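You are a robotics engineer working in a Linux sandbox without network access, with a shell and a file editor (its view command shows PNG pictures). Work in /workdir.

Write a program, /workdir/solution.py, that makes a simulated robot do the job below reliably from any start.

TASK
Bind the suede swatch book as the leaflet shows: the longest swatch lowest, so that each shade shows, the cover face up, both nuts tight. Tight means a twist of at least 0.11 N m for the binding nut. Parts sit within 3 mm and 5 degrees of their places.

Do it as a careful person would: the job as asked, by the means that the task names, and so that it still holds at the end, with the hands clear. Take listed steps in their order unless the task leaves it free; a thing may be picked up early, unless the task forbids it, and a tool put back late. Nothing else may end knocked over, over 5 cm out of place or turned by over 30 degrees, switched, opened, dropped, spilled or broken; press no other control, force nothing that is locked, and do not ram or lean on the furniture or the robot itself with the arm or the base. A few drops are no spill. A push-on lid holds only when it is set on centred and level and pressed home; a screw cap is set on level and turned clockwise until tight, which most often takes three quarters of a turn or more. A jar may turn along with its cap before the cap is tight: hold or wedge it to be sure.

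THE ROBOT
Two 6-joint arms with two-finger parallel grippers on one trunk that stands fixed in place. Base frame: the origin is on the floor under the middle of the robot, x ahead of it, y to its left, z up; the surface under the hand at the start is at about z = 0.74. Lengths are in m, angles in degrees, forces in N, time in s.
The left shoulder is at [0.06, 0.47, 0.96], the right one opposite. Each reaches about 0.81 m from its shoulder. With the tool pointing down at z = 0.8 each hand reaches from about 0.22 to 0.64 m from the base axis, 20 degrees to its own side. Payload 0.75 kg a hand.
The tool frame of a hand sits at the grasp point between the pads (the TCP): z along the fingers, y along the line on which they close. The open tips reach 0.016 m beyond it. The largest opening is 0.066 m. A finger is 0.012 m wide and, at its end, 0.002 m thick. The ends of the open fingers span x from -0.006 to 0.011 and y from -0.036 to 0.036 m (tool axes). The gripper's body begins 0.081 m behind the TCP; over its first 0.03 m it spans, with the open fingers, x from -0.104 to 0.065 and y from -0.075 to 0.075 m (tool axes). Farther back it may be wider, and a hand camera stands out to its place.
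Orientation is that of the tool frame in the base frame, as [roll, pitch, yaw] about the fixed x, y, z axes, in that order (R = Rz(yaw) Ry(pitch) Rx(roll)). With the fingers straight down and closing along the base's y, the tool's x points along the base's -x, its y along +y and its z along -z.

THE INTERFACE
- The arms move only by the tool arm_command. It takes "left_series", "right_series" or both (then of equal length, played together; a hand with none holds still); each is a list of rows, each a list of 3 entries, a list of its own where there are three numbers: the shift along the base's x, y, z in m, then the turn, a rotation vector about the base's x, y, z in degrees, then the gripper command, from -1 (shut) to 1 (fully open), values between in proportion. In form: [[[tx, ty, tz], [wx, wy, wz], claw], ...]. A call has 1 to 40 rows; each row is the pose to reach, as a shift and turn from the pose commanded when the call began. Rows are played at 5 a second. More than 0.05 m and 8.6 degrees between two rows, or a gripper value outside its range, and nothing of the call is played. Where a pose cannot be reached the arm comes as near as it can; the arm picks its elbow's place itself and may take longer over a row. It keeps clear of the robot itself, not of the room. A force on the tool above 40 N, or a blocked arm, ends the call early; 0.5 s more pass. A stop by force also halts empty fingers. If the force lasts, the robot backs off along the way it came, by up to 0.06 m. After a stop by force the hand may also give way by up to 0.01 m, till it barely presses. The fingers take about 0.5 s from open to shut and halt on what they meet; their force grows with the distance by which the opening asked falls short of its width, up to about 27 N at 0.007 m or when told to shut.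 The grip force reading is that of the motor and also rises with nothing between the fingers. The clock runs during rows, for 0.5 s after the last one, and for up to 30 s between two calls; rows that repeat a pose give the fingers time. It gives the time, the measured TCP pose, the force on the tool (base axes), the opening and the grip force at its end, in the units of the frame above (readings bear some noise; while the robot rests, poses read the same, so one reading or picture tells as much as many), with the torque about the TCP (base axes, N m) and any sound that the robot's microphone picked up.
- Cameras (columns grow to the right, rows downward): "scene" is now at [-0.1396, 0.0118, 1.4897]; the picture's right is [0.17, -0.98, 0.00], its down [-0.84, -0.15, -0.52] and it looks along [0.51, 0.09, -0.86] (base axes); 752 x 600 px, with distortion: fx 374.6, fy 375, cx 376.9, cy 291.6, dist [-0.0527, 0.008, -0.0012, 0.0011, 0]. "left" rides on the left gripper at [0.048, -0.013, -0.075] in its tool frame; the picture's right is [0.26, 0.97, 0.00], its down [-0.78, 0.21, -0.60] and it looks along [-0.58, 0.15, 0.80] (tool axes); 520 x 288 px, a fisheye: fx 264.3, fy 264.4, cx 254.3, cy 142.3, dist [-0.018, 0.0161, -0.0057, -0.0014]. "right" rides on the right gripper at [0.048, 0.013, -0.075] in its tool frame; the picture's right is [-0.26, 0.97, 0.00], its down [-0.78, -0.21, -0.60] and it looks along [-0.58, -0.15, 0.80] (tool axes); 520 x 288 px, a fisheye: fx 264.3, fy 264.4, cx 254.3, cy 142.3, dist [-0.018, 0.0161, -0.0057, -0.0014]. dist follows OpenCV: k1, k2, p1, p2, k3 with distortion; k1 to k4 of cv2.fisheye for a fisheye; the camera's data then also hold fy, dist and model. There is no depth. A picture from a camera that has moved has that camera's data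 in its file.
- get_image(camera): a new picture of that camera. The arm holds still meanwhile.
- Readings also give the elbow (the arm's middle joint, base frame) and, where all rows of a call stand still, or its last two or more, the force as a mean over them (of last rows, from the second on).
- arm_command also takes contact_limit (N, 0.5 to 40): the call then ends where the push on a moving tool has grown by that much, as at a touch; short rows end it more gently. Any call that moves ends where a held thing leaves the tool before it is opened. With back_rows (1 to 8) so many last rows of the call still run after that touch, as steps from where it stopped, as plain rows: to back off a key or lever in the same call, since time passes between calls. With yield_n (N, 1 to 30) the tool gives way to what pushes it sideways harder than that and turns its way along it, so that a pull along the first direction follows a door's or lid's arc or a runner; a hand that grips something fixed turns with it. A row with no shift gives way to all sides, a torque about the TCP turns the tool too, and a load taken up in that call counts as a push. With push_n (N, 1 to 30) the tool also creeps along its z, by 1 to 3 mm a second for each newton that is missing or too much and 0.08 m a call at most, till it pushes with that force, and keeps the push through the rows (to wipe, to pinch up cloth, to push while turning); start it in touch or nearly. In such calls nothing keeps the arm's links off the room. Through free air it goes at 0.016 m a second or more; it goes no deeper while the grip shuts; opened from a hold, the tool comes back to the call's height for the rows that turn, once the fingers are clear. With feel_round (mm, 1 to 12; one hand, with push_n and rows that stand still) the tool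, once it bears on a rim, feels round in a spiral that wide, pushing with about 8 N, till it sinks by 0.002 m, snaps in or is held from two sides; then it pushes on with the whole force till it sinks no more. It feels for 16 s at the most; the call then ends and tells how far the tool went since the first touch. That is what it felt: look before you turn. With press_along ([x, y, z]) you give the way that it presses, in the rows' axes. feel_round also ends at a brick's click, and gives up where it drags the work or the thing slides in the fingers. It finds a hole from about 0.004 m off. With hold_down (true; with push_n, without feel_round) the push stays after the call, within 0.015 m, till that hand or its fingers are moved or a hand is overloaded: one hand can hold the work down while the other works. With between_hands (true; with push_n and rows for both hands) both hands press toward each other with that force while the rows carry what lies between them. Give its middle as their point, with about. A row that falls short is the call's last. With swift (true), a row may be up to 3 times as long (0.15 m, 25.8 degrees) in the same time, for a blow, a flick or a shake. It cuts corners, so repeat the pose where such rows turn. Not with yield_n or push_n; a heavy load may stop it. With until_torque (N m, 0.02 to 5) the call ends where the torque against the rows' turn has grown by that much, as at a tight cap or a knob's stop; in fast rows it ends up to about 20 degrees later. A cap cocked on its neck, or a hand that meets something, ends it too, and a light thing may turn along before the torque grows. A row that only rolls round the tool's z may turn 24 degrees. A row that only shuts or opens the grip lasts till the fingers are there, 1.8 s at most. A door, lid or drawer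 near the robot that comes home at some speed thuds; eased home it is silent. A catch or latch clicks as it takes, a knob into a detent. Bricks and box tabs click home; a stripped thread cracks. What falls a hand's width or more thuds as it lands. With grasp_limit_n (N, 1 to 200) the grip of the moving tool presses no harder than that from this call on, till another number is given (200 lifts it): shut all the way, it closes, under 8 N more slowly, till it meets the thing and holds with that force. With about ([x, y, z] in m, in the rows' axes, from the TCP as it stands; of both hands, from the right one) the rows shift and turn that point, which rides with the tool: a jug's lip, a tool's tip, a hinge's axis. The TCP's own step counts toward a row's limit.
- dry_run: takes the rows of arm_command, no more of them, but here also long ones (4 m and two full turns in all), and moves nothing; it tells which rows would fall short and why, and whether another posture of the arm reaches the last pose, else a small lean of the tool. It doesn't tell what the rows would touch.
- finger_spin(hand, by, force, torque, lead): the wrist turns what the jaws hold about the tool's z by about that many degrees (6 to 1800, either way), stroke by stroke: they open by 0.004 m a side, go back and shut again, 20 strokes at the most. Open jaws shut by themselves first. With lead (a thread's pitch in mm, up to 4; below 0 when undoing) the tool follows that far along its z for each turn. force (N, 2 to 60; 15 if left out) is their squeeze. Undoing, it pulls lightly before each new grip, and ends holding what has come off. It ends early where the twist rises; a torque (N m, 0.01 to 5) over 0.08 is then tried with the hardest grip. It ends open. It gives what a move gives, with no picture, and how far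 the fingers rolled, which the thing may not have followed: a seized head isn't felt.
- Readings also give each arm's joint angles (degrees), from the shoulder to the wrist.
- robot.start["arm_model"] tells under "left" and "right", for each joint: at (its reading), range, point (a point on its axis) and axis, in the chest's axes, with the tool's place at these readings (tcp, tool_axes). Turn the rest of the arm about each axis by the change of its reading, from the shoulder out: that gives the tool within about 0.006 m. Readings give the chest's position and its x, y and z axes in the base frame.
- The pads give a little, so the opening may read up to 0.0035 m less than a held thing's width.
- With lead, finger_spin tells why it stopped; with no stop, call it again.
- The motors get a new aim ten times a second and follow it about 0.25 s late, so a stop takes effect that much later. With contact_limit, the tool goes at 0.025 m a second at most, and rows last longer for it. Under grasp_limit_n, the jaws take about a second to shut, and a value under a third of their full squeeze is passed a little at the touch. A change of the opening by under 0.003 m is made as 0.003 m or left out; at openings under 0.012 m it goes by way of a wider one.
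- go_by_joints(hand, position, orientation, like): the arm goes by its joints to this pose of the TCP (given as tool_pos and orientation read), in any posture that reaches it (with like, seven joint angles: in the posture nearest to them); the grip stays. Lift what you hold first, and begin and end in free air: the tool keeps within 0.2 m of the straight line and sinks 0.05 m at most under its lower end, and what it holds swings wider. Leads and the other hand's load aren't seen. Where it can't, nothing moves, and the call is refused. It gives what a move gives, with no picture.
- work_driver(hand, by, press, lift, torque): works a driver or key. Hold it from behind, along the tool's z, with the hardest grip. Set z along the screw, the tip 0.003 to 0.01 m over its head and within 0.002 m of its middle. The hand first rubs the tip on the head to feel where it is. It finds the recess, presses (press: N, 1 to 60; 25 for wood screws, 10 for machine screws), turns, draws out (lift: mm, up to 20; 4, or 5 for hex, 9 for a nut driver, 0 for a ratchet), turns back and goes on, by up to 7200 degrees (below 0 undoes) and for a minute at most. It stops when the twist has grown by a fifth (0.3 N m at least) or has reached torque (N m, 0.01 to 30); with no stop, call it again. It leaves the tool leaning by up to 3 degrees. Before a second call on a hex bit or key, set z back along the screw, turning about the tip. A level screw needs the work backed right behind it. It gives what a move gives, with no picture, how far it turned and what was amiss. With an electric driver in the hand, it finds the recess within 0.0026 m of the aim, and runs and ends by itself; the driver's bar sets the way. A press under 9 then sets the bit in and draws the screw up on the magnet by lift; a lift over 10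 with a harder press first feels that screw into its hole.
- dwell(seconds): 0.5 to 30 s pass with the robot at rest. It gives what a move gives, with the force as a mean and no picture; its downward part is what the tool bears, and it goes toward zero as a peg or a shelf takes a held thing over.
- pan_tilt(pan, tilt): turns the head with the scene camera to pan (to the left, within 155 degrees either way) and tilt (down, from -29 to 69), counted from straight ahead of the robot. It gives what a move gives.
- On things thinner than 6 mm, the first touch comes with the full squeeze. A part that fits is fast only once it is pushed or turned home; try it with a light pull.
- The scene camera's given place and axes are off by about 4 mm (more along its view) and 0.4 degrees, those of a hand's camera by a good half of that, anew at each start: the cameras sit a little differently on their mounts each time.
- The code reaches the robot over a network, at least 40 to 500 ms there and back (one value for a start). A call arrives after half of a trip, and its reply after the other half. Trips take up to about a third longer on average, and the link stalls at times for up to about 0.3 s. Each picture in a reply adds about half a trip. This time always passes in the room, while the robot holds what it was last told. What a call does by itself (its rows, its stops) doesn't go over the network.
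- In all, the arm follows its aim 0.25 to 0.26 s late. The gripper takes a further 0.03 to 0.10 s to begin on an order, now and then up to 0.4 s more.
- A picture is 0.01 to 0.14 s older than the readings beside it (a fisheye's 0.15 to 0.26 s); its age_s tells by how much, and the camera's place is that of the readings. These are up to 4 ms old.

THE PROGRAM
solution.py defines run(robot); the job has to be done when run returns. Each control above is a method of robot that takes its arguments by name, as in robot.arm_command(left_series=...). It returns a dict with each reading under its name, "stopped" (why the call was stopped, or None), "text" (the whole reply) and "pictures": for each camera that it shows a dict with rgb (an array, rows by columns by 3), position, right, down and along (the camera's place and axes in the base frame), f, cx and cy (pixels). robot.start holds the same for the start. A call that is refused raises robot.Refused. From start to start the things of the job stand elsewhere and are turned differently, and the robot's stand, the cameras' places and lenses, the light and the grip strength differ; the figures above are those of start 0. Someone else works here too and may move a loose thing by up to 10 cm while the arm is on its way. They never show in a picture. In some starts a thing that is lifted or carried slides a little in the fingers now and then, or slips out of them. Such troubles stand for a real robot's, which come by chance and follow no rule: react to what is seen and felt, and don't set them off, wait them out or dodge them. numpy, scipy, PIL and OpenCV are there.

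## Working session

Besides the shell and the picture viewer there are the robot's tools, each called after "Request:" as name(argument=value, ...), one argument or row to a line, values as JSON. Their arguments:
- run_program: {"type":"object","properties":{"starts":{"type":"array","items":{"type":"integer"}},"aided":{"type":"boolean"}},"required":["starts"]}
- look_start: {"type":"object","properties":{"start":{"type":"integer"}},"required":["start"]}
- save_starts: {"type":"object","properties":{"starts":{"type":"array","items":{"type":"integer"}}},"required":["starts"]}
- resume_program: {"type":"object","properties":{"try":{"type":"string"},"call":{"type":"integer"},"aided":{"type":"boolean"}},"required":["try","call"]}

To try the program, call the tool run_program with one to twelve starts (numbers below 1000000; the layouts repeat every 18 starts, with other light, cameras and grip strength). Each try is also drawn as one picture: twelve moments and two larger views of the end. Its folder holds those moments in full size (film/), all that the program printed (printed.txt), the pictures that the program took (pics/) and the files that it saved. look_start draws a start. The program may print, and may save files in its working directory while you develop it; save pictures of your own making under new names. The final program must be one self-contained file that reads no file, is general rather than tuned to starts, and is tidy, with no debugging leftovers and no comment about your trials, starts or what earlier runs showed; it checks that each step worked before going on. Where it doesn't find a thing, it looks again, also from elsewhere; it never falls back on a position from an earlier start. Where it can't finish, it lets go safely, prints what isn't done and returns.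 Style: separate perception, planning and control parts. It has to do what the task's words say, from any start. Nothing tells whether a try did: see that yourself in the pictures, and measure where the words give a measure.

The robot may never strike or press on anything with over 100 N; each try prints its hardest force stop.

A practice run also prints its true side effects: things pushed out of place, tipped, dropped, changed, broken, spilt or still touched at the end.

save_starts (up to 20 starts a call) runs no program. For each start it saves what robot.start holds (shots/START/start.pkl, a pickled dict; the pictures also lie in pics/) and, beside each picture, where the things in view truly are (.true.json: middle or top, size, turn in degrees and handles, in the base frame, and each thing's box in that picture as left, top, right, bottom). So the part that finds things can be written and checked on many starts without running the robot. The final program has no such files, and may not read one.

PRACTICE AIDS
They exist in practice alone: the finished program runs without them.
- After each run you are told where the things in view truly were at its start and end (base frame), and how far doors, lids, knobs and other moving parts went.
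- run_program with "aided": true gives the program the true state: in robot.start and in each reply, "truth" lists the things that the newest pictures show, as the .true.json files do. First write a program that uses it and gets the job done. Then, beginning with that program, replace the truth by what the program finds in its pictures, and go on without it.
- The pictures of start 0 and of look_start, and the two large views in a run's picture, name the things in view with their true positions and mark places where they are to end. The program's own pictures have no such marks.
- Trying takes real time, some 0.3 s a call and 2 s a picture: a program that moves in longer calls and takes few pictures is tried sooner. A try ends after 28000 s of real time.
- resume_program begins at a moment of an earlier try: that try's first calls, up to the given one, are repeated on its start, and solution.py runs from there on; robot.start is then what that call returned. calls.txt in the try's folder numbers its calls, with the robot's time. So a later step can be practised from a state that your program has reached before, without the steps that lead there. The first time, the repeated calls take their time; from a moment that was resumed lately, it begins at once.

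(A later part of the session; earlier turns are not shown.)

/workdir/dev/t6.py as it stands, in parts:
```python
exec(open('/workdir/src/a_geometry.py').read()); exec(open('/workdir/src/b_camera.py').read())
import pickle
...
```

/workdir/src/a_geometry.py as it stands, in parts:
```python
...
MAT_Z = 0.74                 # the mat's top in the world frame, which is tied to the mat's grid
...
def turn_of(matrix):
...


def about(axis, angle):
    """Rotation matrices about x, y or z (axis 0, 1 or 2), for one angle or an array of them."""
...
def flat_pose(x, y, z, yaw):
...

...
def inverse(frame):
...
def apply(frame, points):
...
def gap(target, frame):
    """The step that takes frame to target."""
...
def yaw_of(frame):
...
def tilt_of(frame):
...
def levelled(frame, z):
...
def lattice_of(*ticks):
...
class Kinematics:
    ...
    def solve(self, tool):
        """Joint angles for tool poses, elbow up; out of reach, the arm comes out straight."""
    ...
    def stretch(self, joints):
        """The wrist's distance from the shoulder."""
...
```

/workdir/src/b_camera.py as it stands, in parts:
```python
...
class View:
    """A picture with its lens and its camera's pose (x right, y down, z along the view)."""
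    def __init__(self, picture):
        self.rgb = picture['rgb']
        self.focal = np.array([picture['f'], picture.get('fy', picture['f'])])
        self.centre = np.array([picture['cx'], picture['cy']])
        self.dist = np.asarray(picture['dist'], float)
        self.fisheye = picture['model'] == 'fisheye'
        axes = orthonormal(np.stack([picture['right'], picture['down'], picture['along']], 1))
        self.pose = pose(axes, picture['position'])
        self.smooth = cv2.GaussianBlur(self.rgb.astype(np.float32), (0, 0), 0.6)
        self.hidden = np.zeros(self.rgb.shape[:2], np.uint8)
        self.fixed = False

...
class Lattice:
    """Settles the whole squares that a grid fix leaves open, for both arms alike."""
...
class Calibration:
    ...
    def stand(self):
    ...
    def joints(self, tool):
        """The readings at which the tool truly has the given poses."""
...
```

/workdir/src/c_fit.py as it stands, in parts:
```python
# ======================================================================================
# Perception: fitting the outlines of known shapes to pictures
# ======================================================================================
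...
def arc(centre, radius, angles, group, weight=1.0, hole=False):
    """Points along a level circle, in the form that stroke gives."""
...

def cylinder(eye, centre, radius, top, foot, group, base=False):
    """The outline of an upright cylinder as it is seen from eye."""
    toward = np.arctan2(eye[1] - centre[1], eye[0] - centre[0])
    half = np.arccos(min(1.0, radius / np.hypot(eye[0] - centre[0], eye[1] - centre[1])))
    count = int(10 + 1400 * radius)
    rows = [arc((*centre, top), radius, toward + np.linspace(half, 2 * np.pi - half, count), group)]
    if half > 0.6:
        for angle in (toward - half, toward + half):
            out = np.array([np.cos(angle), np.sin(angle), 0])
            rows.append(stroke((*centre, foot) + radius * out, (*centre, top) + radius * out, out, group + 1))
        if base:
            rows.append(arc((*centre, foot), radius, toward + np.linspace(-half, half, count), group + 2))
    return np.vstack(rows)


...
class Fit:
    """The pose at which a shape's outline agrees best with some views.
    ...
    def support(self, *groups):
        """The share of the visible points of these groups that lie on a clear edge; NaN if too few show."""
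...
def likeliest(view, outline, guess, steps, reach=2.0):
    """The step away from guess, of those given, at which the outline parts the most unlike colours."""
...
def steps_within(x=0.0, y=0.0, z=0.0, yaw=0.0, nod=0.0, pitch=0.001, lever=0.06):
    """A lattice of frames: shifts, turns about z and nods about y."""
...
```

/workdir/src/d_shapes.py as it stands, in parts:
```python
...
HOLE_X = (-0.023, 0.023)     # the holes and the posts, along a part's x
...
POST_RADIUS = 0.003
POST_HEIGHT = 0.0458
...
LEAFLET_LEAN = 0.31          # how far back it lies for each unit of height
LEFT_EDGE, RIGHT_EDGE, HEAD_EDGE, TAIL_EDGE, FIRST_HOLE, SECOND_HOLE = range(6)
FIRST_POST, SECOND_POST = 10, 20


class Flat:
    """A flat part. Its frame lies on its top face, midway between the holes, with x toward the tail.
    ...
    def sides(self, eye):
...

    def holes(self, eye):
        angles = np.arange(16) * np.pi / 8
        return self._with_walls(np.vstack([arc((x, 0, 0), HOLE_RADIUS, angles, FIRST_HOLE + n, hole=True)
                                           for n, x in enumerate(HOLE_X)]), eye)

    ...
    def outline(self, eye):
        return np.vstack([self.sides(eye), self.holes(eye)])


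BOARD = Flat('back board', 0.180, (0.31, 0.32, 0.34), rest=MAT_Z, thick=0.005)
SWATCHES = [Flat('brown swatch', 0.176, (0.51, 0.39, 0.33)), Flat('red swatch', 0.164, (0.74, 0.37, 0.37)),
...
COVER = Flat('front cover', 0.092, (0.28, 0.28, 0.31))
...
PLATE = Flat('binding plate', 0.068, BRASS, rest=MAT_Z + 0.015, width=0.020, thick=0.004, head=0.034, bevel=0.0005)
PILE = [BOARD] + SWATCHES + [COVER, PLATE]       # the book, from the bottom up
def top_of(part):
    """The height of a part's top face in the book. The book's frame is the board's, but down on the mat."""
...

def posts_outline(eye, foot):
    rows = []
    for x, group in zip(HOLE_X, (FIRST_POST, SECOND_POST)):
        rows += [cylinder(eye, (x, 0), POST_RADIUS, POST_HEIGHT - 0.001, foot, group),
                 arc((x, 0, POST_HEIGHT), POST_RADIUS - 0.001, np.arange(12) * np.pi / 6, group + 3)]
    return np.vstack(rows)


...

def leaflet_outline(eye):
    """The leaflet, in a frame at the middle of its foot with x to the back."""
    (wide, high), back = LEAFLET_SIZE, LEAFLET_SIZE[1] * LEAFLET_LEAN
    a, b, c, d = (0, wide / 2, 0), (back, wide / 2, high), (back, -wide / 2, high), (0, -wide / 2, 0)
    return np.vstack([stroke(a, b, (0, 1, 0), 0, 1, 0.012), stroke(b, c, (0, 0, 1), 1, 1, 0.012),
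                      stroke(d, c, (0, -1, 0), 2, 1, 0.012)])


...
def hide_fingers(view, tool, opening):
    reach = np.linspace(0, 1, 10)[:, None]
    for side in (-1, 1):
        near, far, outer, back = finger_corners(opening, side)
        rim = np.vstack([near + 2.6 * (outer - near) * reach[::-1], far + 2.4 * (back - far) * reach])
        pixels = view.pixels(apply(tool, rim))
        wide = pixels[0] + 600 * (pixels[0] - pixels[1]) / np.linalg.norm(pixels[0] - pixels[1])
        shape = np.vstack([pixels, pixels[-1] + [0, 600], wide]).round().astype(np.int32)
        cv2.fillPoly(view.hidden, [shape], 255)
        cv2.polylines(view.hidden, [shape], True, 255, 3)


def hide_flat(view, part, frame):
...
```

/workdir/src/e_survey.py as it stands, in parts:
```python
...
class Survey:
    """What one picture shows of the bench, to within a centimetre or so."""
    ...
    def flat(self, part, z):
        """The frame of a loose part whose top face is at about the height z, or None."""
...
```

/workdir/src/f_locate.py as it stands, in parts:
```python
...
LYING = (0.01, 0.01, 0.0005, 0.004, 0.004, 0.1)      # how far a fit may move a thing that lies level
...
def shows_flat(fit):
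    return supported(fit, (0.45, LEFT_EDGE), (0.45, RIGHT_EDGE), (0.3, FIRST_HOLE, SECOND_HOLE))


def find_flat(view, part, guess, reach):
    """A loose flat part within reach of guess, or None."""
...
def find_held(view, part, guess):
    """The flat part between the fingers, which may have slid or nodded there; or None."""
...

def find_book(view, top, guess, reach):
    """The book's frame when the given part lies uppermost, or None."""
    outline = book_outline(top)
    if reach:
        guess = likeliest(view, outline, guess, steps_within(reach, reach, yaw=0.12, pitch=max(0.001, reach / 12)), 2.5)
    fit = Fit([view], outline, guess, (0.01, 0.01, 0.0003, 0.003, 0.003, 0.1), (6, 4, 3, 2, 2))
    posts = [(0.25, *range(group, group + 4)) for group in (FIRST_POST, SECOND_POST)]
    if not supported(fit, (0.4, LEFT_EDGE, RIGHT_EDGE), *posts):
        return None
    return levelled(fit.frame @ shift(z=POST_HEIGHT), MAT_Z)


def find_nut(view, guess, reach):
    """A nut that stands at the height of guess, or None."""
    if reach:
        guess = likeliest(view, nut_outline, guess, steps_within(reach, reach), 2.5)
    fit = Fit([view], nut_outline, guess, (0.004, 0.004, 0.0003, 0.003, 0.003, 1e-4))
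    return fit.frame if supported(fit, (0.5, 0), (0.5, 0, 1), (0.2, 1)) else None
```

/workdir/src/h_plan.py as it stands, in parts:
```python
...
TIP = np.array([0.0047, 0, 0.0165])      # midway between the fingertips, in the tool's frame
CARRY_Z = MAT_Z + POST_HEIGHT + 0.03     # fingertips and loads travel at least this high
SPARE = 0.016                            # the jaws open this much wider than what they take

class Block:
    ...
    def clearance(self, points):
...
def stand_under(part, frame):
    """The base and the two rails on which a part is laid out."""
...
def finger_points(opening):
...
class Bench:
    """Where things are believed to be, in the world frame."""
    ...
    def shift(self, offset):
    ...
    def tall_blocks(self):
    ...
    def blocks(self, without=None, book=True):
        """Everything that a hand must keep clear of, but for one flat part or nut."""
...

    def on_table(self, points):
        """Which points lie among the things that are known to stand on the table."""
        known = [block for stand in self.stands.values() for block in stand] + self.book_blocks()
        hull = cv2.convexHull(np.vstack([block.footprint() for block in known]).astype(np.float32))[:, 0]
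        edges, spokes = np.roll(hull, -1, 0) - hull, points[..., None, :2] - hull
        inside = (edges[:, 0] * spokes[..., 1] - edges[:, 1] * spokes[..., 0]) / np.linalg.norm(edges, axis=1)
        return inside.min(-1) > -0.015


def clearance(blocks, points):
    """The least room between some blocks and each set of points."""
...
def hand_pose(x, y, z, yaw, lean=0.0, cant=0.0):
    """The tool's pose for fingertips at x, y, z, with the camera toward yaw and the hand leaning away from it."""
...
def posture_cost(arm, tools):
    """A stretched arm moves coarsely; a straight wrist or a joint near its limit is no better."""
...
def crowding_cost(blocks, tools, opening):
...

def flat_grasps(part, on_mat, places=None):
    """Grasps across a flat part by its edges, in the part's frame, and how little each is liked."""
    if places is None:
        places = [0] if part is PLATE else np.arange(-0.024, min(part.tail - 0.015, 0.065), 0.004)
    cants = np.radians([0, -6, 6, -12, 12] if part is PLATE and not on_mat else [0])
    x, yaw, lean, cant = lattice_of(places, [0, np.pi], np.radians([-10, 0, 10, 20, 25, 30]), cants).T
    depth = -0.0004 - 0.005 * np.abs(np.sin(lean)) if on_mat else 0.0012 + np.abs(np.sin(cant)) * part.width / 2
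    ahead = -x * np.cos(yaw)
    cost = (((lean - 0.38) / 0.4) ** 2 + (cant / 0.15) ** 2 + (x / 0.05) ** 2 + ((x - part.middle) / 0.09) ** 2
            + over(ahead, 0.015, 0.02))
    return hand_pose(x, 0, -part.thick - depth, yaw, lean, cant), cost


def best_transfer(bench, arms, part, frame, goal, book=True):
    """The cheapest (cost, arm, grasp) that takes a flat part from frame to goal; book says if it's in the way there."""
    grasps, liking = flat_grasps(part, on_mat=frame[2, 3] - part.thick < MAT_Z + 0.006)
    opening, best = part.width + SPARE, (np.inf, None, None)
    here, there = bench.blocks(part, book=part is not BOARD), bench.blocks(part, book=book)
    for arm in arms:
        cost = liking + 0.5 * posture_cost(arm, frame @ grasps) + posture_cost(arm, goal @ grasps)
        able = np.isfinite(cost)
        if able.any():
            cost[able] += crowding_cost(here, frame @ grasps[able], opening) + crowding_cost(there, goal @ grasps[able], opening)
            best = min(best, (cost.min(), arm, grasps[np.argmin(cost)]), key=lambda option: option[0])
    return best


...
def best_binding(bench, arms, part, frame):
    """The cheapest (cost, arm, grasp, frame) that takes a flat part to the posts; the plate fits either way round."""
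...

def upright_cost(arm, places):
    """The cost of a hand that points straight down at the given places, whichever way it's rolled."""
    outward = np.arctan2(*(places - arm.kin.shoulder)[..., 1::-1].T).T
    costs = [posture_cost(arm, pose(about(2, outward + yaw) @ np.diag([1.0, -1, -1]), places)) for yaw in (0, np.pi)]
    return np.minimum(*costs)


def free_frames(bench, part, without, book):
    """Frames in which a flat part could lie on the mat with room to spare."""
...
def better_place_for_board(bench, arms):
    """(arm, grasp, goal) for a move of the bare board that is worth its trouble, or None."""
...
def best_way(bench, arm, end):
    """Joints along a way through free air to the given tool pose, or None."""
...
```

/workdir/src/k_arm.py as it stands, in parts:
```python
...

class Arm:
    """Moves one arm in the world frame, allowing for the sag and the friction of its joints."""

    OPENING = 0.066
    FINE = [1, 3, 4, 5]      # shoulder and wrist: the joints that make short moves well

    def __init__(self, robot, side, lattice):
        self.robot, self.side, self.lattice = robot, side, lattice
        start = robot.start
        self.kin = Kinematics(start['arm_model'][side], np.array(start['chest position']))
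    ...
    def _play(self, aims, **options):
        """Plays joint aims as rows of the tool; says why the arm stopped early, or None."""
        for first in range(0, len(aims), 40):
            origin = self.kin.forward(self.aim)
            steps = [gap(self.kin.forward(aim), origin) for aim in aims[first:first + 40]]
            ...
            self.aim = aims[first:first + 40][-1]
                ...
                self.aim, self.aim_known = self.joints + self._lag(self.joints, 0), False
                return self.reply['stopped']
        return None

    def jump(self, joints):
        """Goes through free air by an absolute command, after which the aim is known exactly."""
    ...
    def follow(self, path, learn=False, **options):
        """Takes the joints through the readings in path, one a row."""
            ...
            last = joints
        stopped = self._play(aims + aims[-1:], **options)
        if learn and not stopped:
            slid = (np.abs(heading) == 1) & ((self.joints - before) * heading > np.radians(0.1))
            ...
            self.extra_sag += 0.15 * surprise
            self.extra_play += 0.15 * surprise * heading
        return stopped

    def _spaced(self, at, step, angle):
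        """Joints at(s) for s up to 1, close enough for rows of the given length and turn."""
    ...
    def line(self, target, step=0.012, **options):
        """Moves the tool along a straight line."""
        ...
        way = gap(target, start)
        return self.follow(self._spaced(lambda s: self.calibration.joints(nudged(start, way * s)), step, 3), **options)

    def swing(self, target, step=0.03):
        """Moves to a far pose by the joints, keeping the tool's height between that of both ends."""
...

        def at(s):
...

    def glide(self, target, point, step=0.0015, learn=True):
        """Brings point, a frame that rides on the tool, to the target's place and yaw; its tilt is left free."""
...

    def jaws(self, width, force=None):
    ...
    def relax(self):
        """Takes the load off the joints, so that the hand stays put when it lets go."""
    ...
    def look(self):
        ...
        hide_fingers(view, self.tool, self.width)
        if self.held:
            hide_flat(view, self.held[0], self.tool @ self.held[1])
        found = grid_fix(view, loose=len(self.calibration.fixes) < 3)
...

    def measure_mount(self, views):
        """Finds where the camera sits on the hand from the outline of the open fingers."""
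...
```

```bash
cd /workdir && python - <<'E'
s=open('src/c_fit.py').read()
s=s.replace("def cylinder(eye, centre, radius, top, foot, group, base=False):","def cylinder(eye, centre, radius, top, foot, group):")
s=s.replace("out, group + 1))\n        if base:\n            rows.append(arc((*centre, foot), radius, toward + np.linspace(-half, half, count), group + 2))\n","out, group))\n")
open('src/c_fit.py','w').write(s)
s=open('src/d_shapes.py').read()
s=s.replace("LEFT_EDGE, RIGHT_EDGE, HEAD_EDGE, TAIL_EDGE, FIRST_HOLE, SECOND_HOLE = range(6)\nFIRST_POST, SECOND_POST = 10, 20\n","LEFT_EDGE, RIGHT_EDGE, HEAD_EDGE, TAIL_EDGE, FIRST, SECOND = range(6)      # the last two: holes or posts\n")
s=s.replace("FIRST_HOLE + n","FIRST + n").replace("def holes(self, eye)","def fixings(self, eye)").replace("self.holes(eye)","self.fixings(eye)")
s=s.replace("BOARD = Flat('back board'",'''class Board(Flat):
    """The flat part that has posts where the others have holes."""

    def fixings(self, eye):
        return posts_outline(POST_HEIGHT - self.thick, eye)


BOARD = Board('back board\'''')
a=s.index("def posts_outline"); b=s.index("def leaflet_outline")
s=s[:a]+'''def posts_outline(height, eye):
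    """The posts, in the frame of a part above which they stand this high."""
    rows = []
    for x, group in zip(HOLE_X, (FIRST, SECOND)):
        rows += [cylinder(eye, (x, 0), POST_RADIUS, height - 0.001, 0.003, group),
                 arc((x, 0, height), POST_RADIUS - 0.001, np.arange(12) * np.pi / 6, group)]
    return np.vstack(rows)


def book_outline(top):
    """The outline of the book, in the frame of the part that lies uppermost."""
    def outline(eye):
        rows = [top.sides(eye), posts_outline(POST_HEIGHT - top_of(top), eye)]
        if top is PLATE:
            rows.append(COVER.sides(eye + [0, 0, PLATE.thick]))
            rows[-1][:, 2] -= PLATE.thick
        return np.vstack(rows)
    return outline


'''+s[b:]
s=s.replace('''        cv2.polylines(view.hidden, [shape], True, 255, 3)
''','''        cv2.polylines(view.hidden, [shape], True, 255, 3)
    view.fingers = view.hidden.copy()
''')
open('src/d_shapes.py','w').write(s)
s=open('src/b_camera.py').read()
s=s.replace('''        self.hidden = np.zeros(self.rgb.shape[:2], np.uint8)
''','''        self.hidden = np.zeros(self.rgb.shape[:2], np.uint8)     # by the fingers or by what they hold
        self.fingers = self.hidden.copy()                        # by the fingers alone
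''')
open('src/b_camera.py','w').write(s)
s=open('src/f_locate.py').read()
s=s.replace("FIRST_HOLE, SECOND_HOLE","FIRST, SECOND")
a=s.index("def find_book"); b=s.index("def find_nut")
s=s[:a]+'''def find_book(view, top, guess, reach):
    """The book's frame when the given part lies uppermost, or None."""
    outline, guess = book_outline(top), guess @ shift(z=top_of(top))
    steps = steps_within(reach, reach, yaw=min(0.12, 12 * reach), pitch=max(0.001, reach / 12))
    fit = Fit([view], outline, likeliest(view, outline, guess, steps, 2.5), LYING, (5, 4, 3, 2, 2))
    if not supported(fit, (0.4, LEFT_EDGE, RIGHT_EDGE), (0.25, FIRST), (0.25, SECOND), (0.3, FIRST, SECOND)):
        return None
    return levelled(fit.frame @ shift(z=(POST_HEIGHT - top_of(top)) / 2), MAT_Z)


def height_above_seat(view, part, book):
    """How far the uppermost part lies above its place in the book, at its holes."""
    seat = book @ shift(z=top_of(part))
    guess = likeliest(view, part.sides, seat @ shift(z=0.004), steps_within(z=0.006, nod=0.1))
    return Fit([view], part.sides, guess, (0.001, 0.001, 0.004, 0.03, 0.06, 0.02)).frame[2, 3] - seat[2, 3]


'''+s[b:]
open('src/f_locate.py','w').write(s)

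s=open('src/k_arm.py').read()
s=s.replace('''class Arm:
''','''class Setback(Exception):
    """A step didn't work out, but the job may go on after a fresh look."""


class Arm:
''')
s=s.replace('''        """Plays joint aims as rows of the tool; says why the arm stopped early, or None."""''','''        """Plays joint aims as rows of the tool."""''')
s=s.replace('''                return self.reply['stopped']
        return None
''','''                raise Setback('the %s arm was stopped: %s' % (self.side, self.reply['stopped']))
''')
s=s.replace('''        stopped = self._play(aims + aims[-1:], **options)
        if learn and not stopped:''','''        self._play(aims + aims[-1:], **options)
        if learn:''').replace('''            self.extra_play += 0.15 * surprise * heading
        return stopped
''','''            self.extra_play += 0.15 * surprise * heading
''').replace("        return self.follow(","        self.follow(")
a=s.index("    def swing("); b=s.index("    def glide(")
s=s[:a]+'''    def sweep(self, way, step=0.03):
        """Moves briskly along a way that is given by evenly spaced joints."""
        marks = np.linspace(0, 1, len(way))
        self.follow(self._spaced(lambda s: np.array([np.interp(s, marks, joint) for joint in way.T]), step, 6))

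'''+s[b:]
s=s.replace('''        if self.held:
            hide_flat''','''        if self.held and self.held[0] in PILE:
            hide_flat''')
open('src/k_arm.py','w').write(s)

s=open('src/h_plan.py').read()
s=s.replace('''def upright_cost(''','''def best_staging(bench, arms, part, frame):
    """(arm, grasp, goal) that sets a flat part down where it can be taken to the posts from, or None."""
    empty = [stand[0].frame for owner, stand in bench.stands.items()
             if (owner is PLATE) == (part is PLATE) and not bench.bears(stand)]
    goals = [spot @ flat_pose(0, 0, part.rest - MAT_Z + part.thick, yaw) @ shift(-part.middle)
             for spot in empty for yaw in (0, np.pi)]
    on_mat, _ = free_frames(bench, part, part, book=True)
    grasps, liking = flat_grasps(part, True, [0.0])
    reach = sum(np.minimum((liking + posture_cost(arm, on_mat[:, None] @ grasps)).min(1), 50) for arm in arms)
    best, least = None, HOPELESS
    for goal in goals + list(on_mat[np.argsort(reach)[:60:4]]):
        cost, arm, grasp = best_transfer(bench, arms, part, frame, goal)
        if cost < least:
            cost += best_binding(bench, arms, part, goal)[0] + 3 * lies_on_mat(part, goal)
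            if cost < least:
                best, least = (arm, grasp, goal), cost
    return best


def best_viewpoint(bench, arms, frame):
    """(arm, tool pose) for a look at a frame's origin from above."""
    yaw = np.arange(12) * np.pi / 6
    tools = hand_pose(frame[0, 3] + 0.03 * np.cos(yaw), frame[1, 3] + 0.03 * np.sin(yaw), CARRY_Z + 0.02, yaw, 0.35)
    crowding = crowding_cost(bench.blocks(), tools, Arm.OPENING)
    costs = np.array([posture_cost(arm, tools) + crowding for arm in arms])
    arm, tool = np.unravel_index(np.argmin(costs), costs.shape)
    return arms[arm], tools[tool]


def side_viewpoint(bench, arm, over_posts):
    """A tool pose beside the one given, from which the camera sees the posts past what the hand holds."""
    ahead = (apply(over_posts, TIP) - bench.book[:3, 3]) @ over_posts[:3, 0]
    forward = np.array([*over_posts[:2, 0], 0]) / np.linalg.norm(over_posts[:2, 0])
    beside = np.cross([0, 0, 1], forward)
    tools = np.array([shift(*(0.01 - ahead) * forward + side * beside + [0, 0, 0.04]) @ over_posts
                      for side in (-0.07, 0.07)])
    return tools[np.argmin(posture_cost(arm, tools) + crowding_cost(bench.tall_blocks(), tools, arm.width))]


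def upright_cost(''')
s=s.replace('''    def on_table(self''','''    def bears(self, stand):
        """Whether a flat part lies over a stand."""
        return any(stand[0].clearance(levelled(frame @ shift(part.middle), MAT_Z)[:3, 3][None])[0] < 0.02
                   for part, frame in self.loose.items())

    def on_table(self''')
s=s.replace('''def flat_grasps(''','''def lies_on_mat(part, frame):
    return frame[2, 3] - part.thick < MAT_Z + 0.006


def flat_grasps(''').replace("on_mat=frame[2, 3] - part.thick < MAT_Z + 0.006)","on_mat=lies_on_mat(part, frame))")
s=s.replace("SPARE = 0.016 ","HOPELESS = 60.0                          # a plan that costs more isn't tried\nSPARE = 0.016 ")
s=s.replace('''            cost[able] += crowding_cost(here, frame @ grasps[able], opening) + crowding_cost(there, goal @ grasps[able], opening)
''','''            cost[able] += (crowding_cost(here, frame @ grasps[able], opening)
                           + crowding_cost(there, goal @ grasps[able], opening))
''')
open('src/h_plan.py','w').write(s)
E
cat > src/m_hands.py <<'E'


# ======================================================================================
# Control: getting about, looking round and handling flat parts
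# ======================================================================================

def needed(found, what):
    if found is None:
        raise Setback(what)
    return found


def raised(tool, height=CARRY_Z):
    return shift(z=max(0.0, height - apply(tool, TIP)[2])) @ tool


class Hands:
    """Both arms at the bench. One works at a time, while the other waits out of the way."""

    EDGE_GRIP = 14           # N

    def __init__(self, robot):
        self.robot, self.bench = robot, Bench()
        lattice = Lattice()
        self.arms = [Arm(robot, side, lattice) for side in ('left', 'right')]
        self.head_error = np.eye(4)
        self.working = None
        for arm in self.arms:
            arm.jump(arm.kin.solve(self._rest_pose(arm)))

    # ---- getting about

    @staticmethod
    def _rest_pose(arm):
        return hand_pose(*(arm.kin.shoulder + [0.18, 0, 0.075]), np.pi)

    def rise(self, arm):
        """Straight up to where the hand can travel."""
        goal = raised(arm.tool)
        if goal[2, 3] > arm.tool[2, 3] + 0.006:
            arm.line(goal, 0.008)
        if not arm.aim_known:
            arm.jump(arm.joints)

    def park(self):
        if self.working:
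            self.travel(self.working, self._rest_pose(self.working))
            self.working = None

    def travel(self, arm, tool):
        if self.working is not arm:
            self.park()
            self.working = arm
        self.rise(arm)
        arm.sweep(needed(best_way(self.bench, arm, raised(tool)), 'there is no way for the %s arm' % arm.side))

    def lower(self, arm, target, point, heights):
        """Lets a frame that rides on the tool down onto the target by stages; gives what it still lacks."""
        for height in heights:
            arm.glide(shift(z=height) @ target, point)
        return gap(shift(z=heights[-1]) @ target, arm.tool @ point)

    # ---- looking round

    def calibrate(self, arm):
        """Looks at the mat's grid in several postures, and at the fingers, to learn the arm's errors."""
        side = np.sign(arm.kin.shoulder[1])
        middle, views, mounted = 0.075 + 0.095 * side, [], False
        for across in (0.0, 0.06 * side, 0.12 * side):
            for x, z, yaw, lean in ((0.36, 0.865, 180, 0), (0.4, 0.845, -90, 25), (0.4, 0.845, 90, -10), (0.36, 0.845, 180, -15)):
                self.travel(arm, hand_pose(x, middle + across, z, np.radians(yaw * side), np.radians(lean)))
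                views.append(arm.look())
                mounted = mounted or (len(views) >= 3 and arm.measure_mount(views[-3:]))
                if mounted and len(arm.calibration.fixes) >= 4:
                    return
        raise Setback('the %s arm could not be calibrated' % arm.side)

    def surveys(self):
        """Wide pictures of the bench, one after another: by the head, then by each hand from above."""
        self.park()
        for pan, tilt in ((10, 52), (-10, 50), (30, 50)):
            self.robot.pan_tilt(pan=pan, tilt=tilt)
            view = View(self.robot.get_image(camera='scene')['pictures']['scene'])
            view.pose = self.head_error @ view.pose
            yield Survey(view, self.bench.leaflet)
        for arm in self.arms:
            for across in (0.25, 0.45):
                y = arm.kin.shoulder[1] - across * np.sign(arm.kin.shoulder[1])
                self.travel(arm, hand_pose(0.36, y, 0.97, np.pi))
                yield Survey(arm.look(), self.bench.leaflet)

    def sight_book(self, arm, reach):
        bench = self.bench
        bench.book = needed(find_book(arm.look(), bench.top, bench.book, reach), 'the book is not where it was')

    # ---- flat parts

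    def _feel_held(self, arm):
        """Sees how the part lies in the fingers by now."""
        part, frame = arm.held
        view = arm.look()
        if abs(arm.width - part.width) > 0.005:
            raise Setback('the %s is not in the hand' % part.name)
        frame = needed(find_held(view, part, arm.tool @ frame), 'the %s is askew in the hand' % part.name)
        arm.held = part, inverse(arm.tool) @ frame
        return arm.held[1]

    def take_flat(self, arm, part, frame, grasp):
        tip = shift(*apply(grasp, TIP))
        arm.jaws(part.width + SPARE)
        self.travel(arm, frame @ grasp)
        frame = needed(find_flat(arm.look(), part, frame, 0.018), 'the %s is not where it was' % part.name)
        for _ in range(3):
            arm.line(shift(z=0.018) @ frame @ grasp, 0.006)
            frame = needed(find_flat(arm.look(), part, frame, 0), 'the %s has moved' % part.name)
            miss = self.lower(arm, frame @ tip, inverse(grasp) @ tip, (0.009, 0.004, 0))
            if np.linalg.norm(miss[:2]) < 0.003 and -0.0015 < miss[2] < 0.002:
                break
        else:
            raise Setback('the fingers do not get down beside the %s' % part.name)
        arm.held = part, inverse(arm.tool) @ frame
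        arm.jaws(0, self.EDGE_GRIP)
        self.bench.loose.pop(part, None)
        self._feel_held(arm)
        arm.line(shift(z=0.012) @ arm.tool, 0.003)

    def _let_go(self, arm, width):
        arm.relax()
        arm.jaws(width)
        arm.held = None

    def lay_down(self, arm, goal):
        """Sets the flat part in the hand down in the given frame."""
        part, frame = arm.held
        self.travel(arm, goal @ inverse(frame))
        arm.line(shift(z=0.018) @ goal @ inverse(frame), 0.006)
        frame = self._feel_held(arm)
        lowest = apply(goal @ inverse(frame), finger_points(arm.width))[:, 2].min()
        self.lower(arm, shift(z=max(0.0, MAT_Z - lowest)) @ goal, frame, (0.008, 0.003, 0))
        self._let_go(arm, part.width + SPARE)
        if part is BOARD:
            self.bench.book = levelled(goal, MAT_Z)
        else:
            self.bench.loose[part] = goal
        self.rise(arm)

    def _enter_posts(self, arm):
        """Lowers the part in the hand onto the posts; says whether they have gone into its holes."""
        part, frame = arm.held
        tips = self.bench.book @ shift(z=POST_HEIGHT + part.thick)
        holes = lattice_of(HOLE_X, [0], [-part.thick])
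        for _ in range(4):
            arm.line(shift(z=0.02) @ tips @ inverse(frame), 0.008)
            frame = self._feel_held(arm)
            if tilt_of(arm.tool @ frame) > np.radians(2.5):
                continue
            self.lower(arm, tips, frame, (0.011, 0.006, 0.003))
            if np.abs(apply(arm.tool @ frame, holes) - apply(tips, holes))[:, :2].max() < 0.0008:
                break
        arm.glide(shift(z=-0.006) @ tips, frame, learn=False)
        return (arm.tool @ frame)[2, 3] < tips[2, 3] - 0.003

    def put_on_posts(self, arm):
        bench, (part, _) = self.bench, arm.held
        for _ in range(4):
            over_posts = bench.book @ shift(z=POST_HEIGHT + part.thick) @ inverse(arm.held[1])
            self.travel(arm, side_viewpoint(bench, arm, over_posts))
            self.sight_book(arm, 0.012)
            if self._enter_posts(arm):
                break
        else:
            raise Setback('the %s does not go onto the posts' % part.name)
        frame = arm.held[1]
        below = -part.thick - apply(inverse(frame), finger_points(arm.width))[:, 2].min()
        arm.glide(bench.book @ shift(z=top_of(part) + max(below, 0) + 0.001), frame, 0.003, learn=False)
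        self._let_go(arm, part.width + SPARE)
        arm.line(raised(arm.tool), 0.008)
        view = arm.look()
        bench.book = needed(find_book(view, part, bench.book, 0.008), 'the %s is not seen in the book' % part.name)
        bench.top = part
        return height_above_seat(view, part, bench.book)
E
cat > src/p_job.py <<'E'


# ======================================================================================
# The job
# ======================================================================================

class Job:
    def __init__(self, robot):
        self.hands = Hands(robot)
        self.bench, self.arms = self.hands.bench, self.hands.arms

    def take_stock(self):
        """Finds the book and everything that is still to go into it."""
        bench = self.bench
        held = [arm.held[0] for arm in self.arms if arm.held]
        wanted = [part for part in PILE[PILE.index(bench.top) + 1:] if part not in held]
        book, loose, nuts = None, {}, []
        for survey in self.hands.surveys():
            bench.leaflet = survey.leaflet
            book = survey.book(bench.top) if book is None else book
            nuts = max(nuts, survey.nuts(), key=len)
            for part in wanted:
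                frame = loose[part] if part in loose else survey.flat(part, part.rest + part.thick)
                if frame is not None:
                    loose[part] = frame
            if book is not None and len(loose) == len(wanted) and len(nuts) >= 2:
                break
        bench.book, bench.loose, bench.nuts = needed(book, 'the back board is not to be seen'), loose, nuts
        for part, frame in loose.items():
            bench.stands.setdefault(part, stand_under(part, frame))

    def prepare(self):
        bench, hands = self.bench, self.hands
        self.take_stock()
        for arm in self.arms[::-1]:
            hands.calibrate(arm)
        arm, tool = best_viewpoint(bench, self.arms, bench.book @ shift(0.025))
        hands.travel(arm, tool)
        book = needed(find_book(arm.look(), BOARD, bench.book, 0.03), 'the back board is not where it was')
        hands.head_error = shift(*((book - bench.book) @ [BOARD.middle, 0, 0, 1])[:2])
        bench.shift(hands.head_error)
        bench.book = book

    def place_board(self):
        move = better_place_for_board(self.bench, self.arms)
        if move:
            arm, grasp, goal = move
            self.hands.take_flat(arm, BOARD, self.bench.book @ shift(z=BOARD.thick), grasp)
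            self.hands.lay_down(arm, goal)

    def bind(self, part):
        bench, hands = self.bench, self.hands
        frame = needed(bench.loose.get(part), 'the %s is not to be seen' % part.name)
        cost, arm, grasp, frame = best_binding(bench, self.arms, part, frame)
        move = best_staging(bench, self.arms, part, frame) if cost > 15 else None
        if move:
            hands.take_flat(move[0], part, frame, move[1])
            hands.lay_down(move[0], move[2])
            cost, arm, grasp, frame = best_binding(bench, self.arms, part, move[2])
        if cost > HOPELESS:
            raise Setback('the %s is out of reach' % part.name)
        hands.take_flat(arm, part, frame, grasp)
        return hands.put_on_posts(arm)
E
cat > dev/hook.py <<'E'

import pickle,time as _time,traceback
LOG=[]; NV=[0]
np.set_printoptions(precision=1,suppress=True,linewidth=220,floatmode='fixed')
def show(F): return np.array([*(F[:3,3]*1000),*np.degrees(turn_of(F[:3,:3]@about(2,-yaw_of(F))))[:2],np.degrees(yaw_of(F))])
def sg(g): return np.array([*(g[:3]*1000),*np.degrees(g[3:])])
TRACE=[]
def tr(*a): TRACE.append(' '.join(str(x) for x in a))
_look=Arm.look
def look(self,*a,**k):
    v=_look(self,*a,**k); v.n=NV[0]; NV[0]+=1
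    LOG.append(('view',self.side,{x:y for x,y in v.__dict__.items() if x!='smooth'},self.tool,self.width,self.reply['time']))
    if not v.fixed: tr('  view',v.n,'not fixed')
    return v
Arm.look=look
def save(): pickle.dump(LOG,open('log.pkl','wb')); open('trace.txt','w').write('\n'.join(TRACE)+'\n')
LASTFIT=[None]
_sup=supported
def supported(fit,*d): LASTFIT[0]=fit; return _sup(fit,*d)
def _wrapfind(name):
    f=globals()[name]
    def g(view,*a):
        r=f(view,*a); guess=[x for x in a if isinstance(x,np.ndarray)][0]; fit=LASTFIT[0]
        LOG.append(('find',name,view.n,[getattr(x,'name',x) for x in a],r))
        tr('  %s v%d %s'%(name,view.n,getattr(a[0],'name','')),'NONE' if r is None else show(inverse(guess)@r),' '.join('%.2f'%fit.support(k) for k in range(6)))
        return r
    globals()[name]=g
for _n in ('find_flat','find_held','find_book','find_nut'): _wrapfind(_n)
_glide=Arm.glide
def glide(self,target,point,*a,**k):
    _glide(self,target,point,*a,**k); tr('    glide z%.1f'%((target[2,3]-MAT_Z)*1000),show(inverse(target)@self.tool@point),'F',self.force)
Arm.glide=glide
def _wrapm(cls,name):
    f=getattr(cls,name)
    def g(self,*a,**k):
        arm=[x for x in a if isinstance(x,Arm)]
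        tr(name,*[getattr(x,'name',None) or x.side for x in a if isinstance(x,(Arm,Flat))],*(['t=%.0f'%arm[0].reply['time'],'stretch %.3f'%arm[0].kin.stretch(arm[0].joints)] if arm else []))
        try: r=f(self,*a,**k)
        except Exception as e: tr(' !',name,repr(e)); raise
        if r is not None: tr(' ->',name,r)
        return r
    setattr(cls,name,g)
for _n in ('take_flat','lay_down','_enter_posts','put_on_posts','calibrate'): _wrapm(Hands,_n)
def dump(job,path):
    r=job.hands.robot; job.hands.robot=None; keep=[a.reply for a in job.arms]
    st={'arms':[{k:(v.__dict__ if k in('calibration','lattice') else v) for k,v in a.__dict__.items() if k not in('robot','kin','reply','held')} for a in job.arms]}
    job.hands.robot=r
    for a in st['arms']: a['calibration']={k:v for k,v in a['calibration'].items() if k!='kinematics'}
    b=job.bench; st.update(kin=[a.kin.__dict__ for a in job.arms],book=b.book,leaflet=b.leaflet,top=PILE.index(b.top),loose={PILE.index(p):f for p,f in b.loose.items()},nuts=b.nuts,
        stands={PILE.index(p):[x.__dict__ for x in s] for p,s in b.stands.items()},head=job.hands.head_error,working=job.hands.working and job.hands.working.side)
    pickle.dump(st,open(path,'wb'))
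def restore(robot,st):
    def mk(cls,d): o=cls.__new__(cls); o.__dict__.update(d); return o
    lat=mk(Lattice,st['arms'][0]['lattice']); arms=[]
    for d,k in zip(st['arms'],st['kin']):
        kin=mk(Kinematics,k); a=mk(Arm,d); a.robot,a.kin,a.lattice,a.held=robot,kin,lat,None; a.calibration=mk(Calibration,dict(d['calibration'],kinematics=kin)); a.reply={'time':0}; arms.append(a)
    b=Bench(); b.book,b.leaflet,b.top,b.nuts=st['book'],st['leaflet'],PILE[st['top']],st['nuts']; b.loose={PILE[i]:f for i,f in st['loose'].items()}; b.stands={PILE[i]:[mk(Block,x) for x in s] for i,s in st['stands'].items()}
    h=mk(Hands,dict(robot=robot,bench=b,arms=arms,head_error=st['head'],working={'left':arms[0],'right':arms[1],None:None}[st['working']]))
    return mk(Job,dict(hands=h,bench=b,arms=arms))
E
cat > dev/x7.py <<'E'
def run(robot):
    try:
        job=Job(robot); job.prepare(); print('head error',job.hands.head_error[:2,3]*1000); job.place_board()
        for p in PILE[1:]:
            print(p.name,'%.1f'%(job.bind(p)*1000),end='; ')
        job.hands.park(); dump(job,'state.pkl')
    except Exception: print(traceback.format_exc()[-600:])
    finally: save()
E
dev/mk.sh dev/x7.py; python -c "import solution"; cd dev; python t25.py | head -3 | cut -c1-150
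```

```text
18 off [ 10.62   2.73   0.18] max [ 3.34  1.92  0.73] nuts [ 1.41  1.88] leaf [ 8.65 -2.06 -0.51] [] 0.9s
19 off [ 1.09  4.28 -0.30] max [ 3.41  1.99  1.17] nuts [ 2.30  3.92] leaf [ 3.13 -1.07 -0.28] [] 0.8s
20 off [-6.36  4.63  0.20] max [ 1.79  1.43  1.38] nuts [ 5.73  0.73] leaf [ 2.10  0.15 -0.18] [] 0.7s
```

Request:
run_program(
  starts=[3,14],
  aided=true,
)

```text
start 3: the program ran to its end; ended at 114 s after 51 calls; force stops 0; side effects: none; picture: runs/020_start3/film.png
truly, at the start (base frame, m): back board middle [0.382, 0.05, 0.763], turned -90.0 degrees; brown swatch middle [0.477, -0.129, 0.758], turned -85.0 degrees; red swatch middle [0.393, 0.288, 0.758], turned -92.0 degrees; orange swatch middle [0.327, -0.143, 0.758], turned -85.0 degrees; beige swatch middle [0.543, 0.284, 0.758], turned -92.0 degrees; green swatch middle [0.318, 0.29, 0.758], turned -92.0 degrees; blue swatch middle [0.552, -0.122, 0.758], turned -85.0 degrees; grey swatch middle [0.468, 0.286, 0.758], turned -92.0 degrees; front cover middle [0.402, -0.136, 0.758], turned -85.0 degrees; binding plate middle [0.52, 0.091, 0.757], turned -103.0 degrees; binding nut middle [0.396, 0.402, 0.746], turned 162.0 degrees; binding nut middle [0.29, 0.12, 0.746], turned -153.0 degrees; swatch rack middle [0.44, -0.133, 0.748], turned -85.0 degrees; swatch rack middle [0.43, 0.287, 0.748], turned -92.0 degrees; plate rest middle [0.52, 0.091, 0.747], turned -103.0 degrees; swatch book leaflet middle [0.672, 0.062, 0.885], turned -91.0 degrees
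truly, at the end (base frame, m): back board middle [0.383, 0.048, 0.763], turned -89.0 degrees; brown swatch middle [0.384, 0.049, 0.748], turned -89.0 degrees; red swatch middle [0.393, 0.288, 0.758], turned -92.0 degrees; orange swatch middle [0.327, -0.143, 0.758], turned -85.0 degrees; beige swatch middle [0.543, 0.284, 0.758], turned -92.0 degrees; green swatch middle [0.318, 0.29, 0.758], turned -92.0 degrees; blue swatch middle [0.552, -0.122, 0.758], turned -85.0 degrees; grey swatch middle [0.468, 0.286, 0.758], turned -92.0 degrees; front cover middle [0.402, -0.136, 0.758], turned -85.0 degrees; binding plate middle [0.52, 0.091, 0.757], turned -103.0 degrees; binding nut middle [0.396, 0.402, 0.746], turned 162.0 degrees; binding nut middle [0.29, 0.12, 0.746], turned -153.0 degrees; plate rest middle [0.52, 0.091, 0.747], turned -103.0 degrees; swatch rack middle [0.43, 0.287, 0.748], turned -92.0 degrees; swatch rack middle [0.44, -0.133, 0.748], turned -85.0 degrees; swatch book leaflet middle [0.672, 0.062, 0.885], turned -91.0 degrees
head error [ -4.1 -10.6]
File "solution.py", line 1670, in bind
    return hands.put_on_posts(arm)
           ~~~~~~~~~~~~~~~~~~^^^^^
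  File "solution.py", line 1708, in g
    try: r=f(self,*a,**k)
           ~^^^^^^^^^^^^^
  File "solution.py", line 1605, in put_on_posts
    bench.book = needed(find_book(view, part, bench.book, 0.008), 'the %s is not seen in the book' % part.name)
                 ~~~~~~^^^^^^^^^^^^^^^^^^^^^^^^^^^^^^^^^^^^^^^^^^^^^^^^^^^^^^^^^^^^^^^^^^^^^^^^^^^^^^^^^^^^^^^^
  File "solution.py", line 1435, in needed
    raise Setback(what)
<run_path>.Setback: the brown swatch is not seen in the book

start 14: the program ran to its end; ended at 580 s after 299 calls; force stops 0; side effects: none; picture: runs/020_start14/film.png
truly, at the start (base frame, m): back board middle [0.366, 0.118, 0.763], turned 132.0 degrees; brown swatch middle [0.476, -0.122, 0.758], turned -85.0 degrees; red swatch middle [0.373, 0.334, 0.758], turned -85.0 degrees; orange swatch middle [0.327, -0.136, 0.758], turned -85.0 degrees; beige swatch middle [0.523, 0.347, 0.758], turned -85.0 degrees; green swatch middle [0.299, 0.327, 0.758], turned -85.0 degrees; blue swatch middle [0.551, -0.115, 0.758], turned -85.0 degrees; grey swatch middle [0.448, 0.34, 0.758], turned -85.0 degrees; front cover middle [0.401, -0.129, 0.758], turned -85.0 degrees; binding plate middle [0.539, 0.101, 0.757], turned -90.0 degrees; binding nut middle [0.443, 0.23, 0.746], turned 105.0 degrees; binding nut middle [0.47, 0.049, 0.746], turned 177.0 degrees; swatch rack middle [0.439, -0.126, 0.748], turned -85.0 degrees; plate rest middle [0.539, 0.101, 0.747], turned -90.0 degrees; swatch rack middle [0.411, 0.337, 0.748], turned -85.0 degrees; swatch book leaflet middle [0.674, 0.105, 0.885], turned -89.0 degrees
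truly, at the end (base frame, m): back board middle [0.361, 0.044, 0.763], turned -138.0 degrees; brown swatch middle [0.363, 0.045, 0.748], turned -137.0 degrees; red swatch middle [0.368, 0.048, 0.751], turned -136.0 degrees; orange swatch middle [0.372, 0.053, 0.755], turned -138.0 degrees; beige swatch middle [0.377, 0.057, 0.758], turned -136.0 degrees; green swatch middle [0.38, 0.061, 0.762], turned -137.0 degrees; blue swatch middle [0.385, 0.065, 0.765], turned -137.0 degrees; grey swatch middle [0.39, 0.069, 0.781], turned -138.0 degrees; front cover middle [0.401, -0.129, 0.758], turned -85.0 degrees; binding plate middle [0.539, 0.101, 0.757], turned -90.0 degrees; binding nut middle [0.443, 0.23, 0.746], turned 105.0 degrees; binding nut middle [0.47, 0.049, 0.746], turned 177.0 degrees; plate rest middle [0.539, 0.101, 0.747], turned -90.0 degrees; swatch rack middle [0.439, -0.126, 0.748], turned -85.0 degrees; swatch book leaflet middle [0.674, 0.105, 0.885], turned -89.0 degrees; swatch rack middle [0.411, 0.337, 0.748], turned -85.0 degrees
head error [9.8 4.2]
brown swatch 0.6; red swatch 0.5; orange swatch 0.1; beige swatch 0.0; green swatch -0.2; blue swatch 0.5;  File "solution.py", line 1670, in bind
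    return hands.put_on_posts(arm)
           ~~~~~~~~~~~~~~~~~~^^^^^
  File "solution.py", line 1708, in g
    try: r=f(self,*a,**k)
           ~^^^^^^^^^^^^^
  File "solution.py", line 1605, in put_on_posts
    bench.book = needed(find_book(view, part, bench.book, 0.008), 'the %s is not seen in the book' % part.name)
                 ~~~~~~^^^^^^^^^^^^^^^^^^^^^^^^^^^^^^^^^^^^^^^^^^^^^^^^^^^^^^^^^^^^^^^^^^^^^^^^^^^^^^^^^^^^^^^^
  File "solution.py", line 1435, in needed
    raise Setback(what)
<run_path>.Setback: the grey swatch is not seen in the book
```

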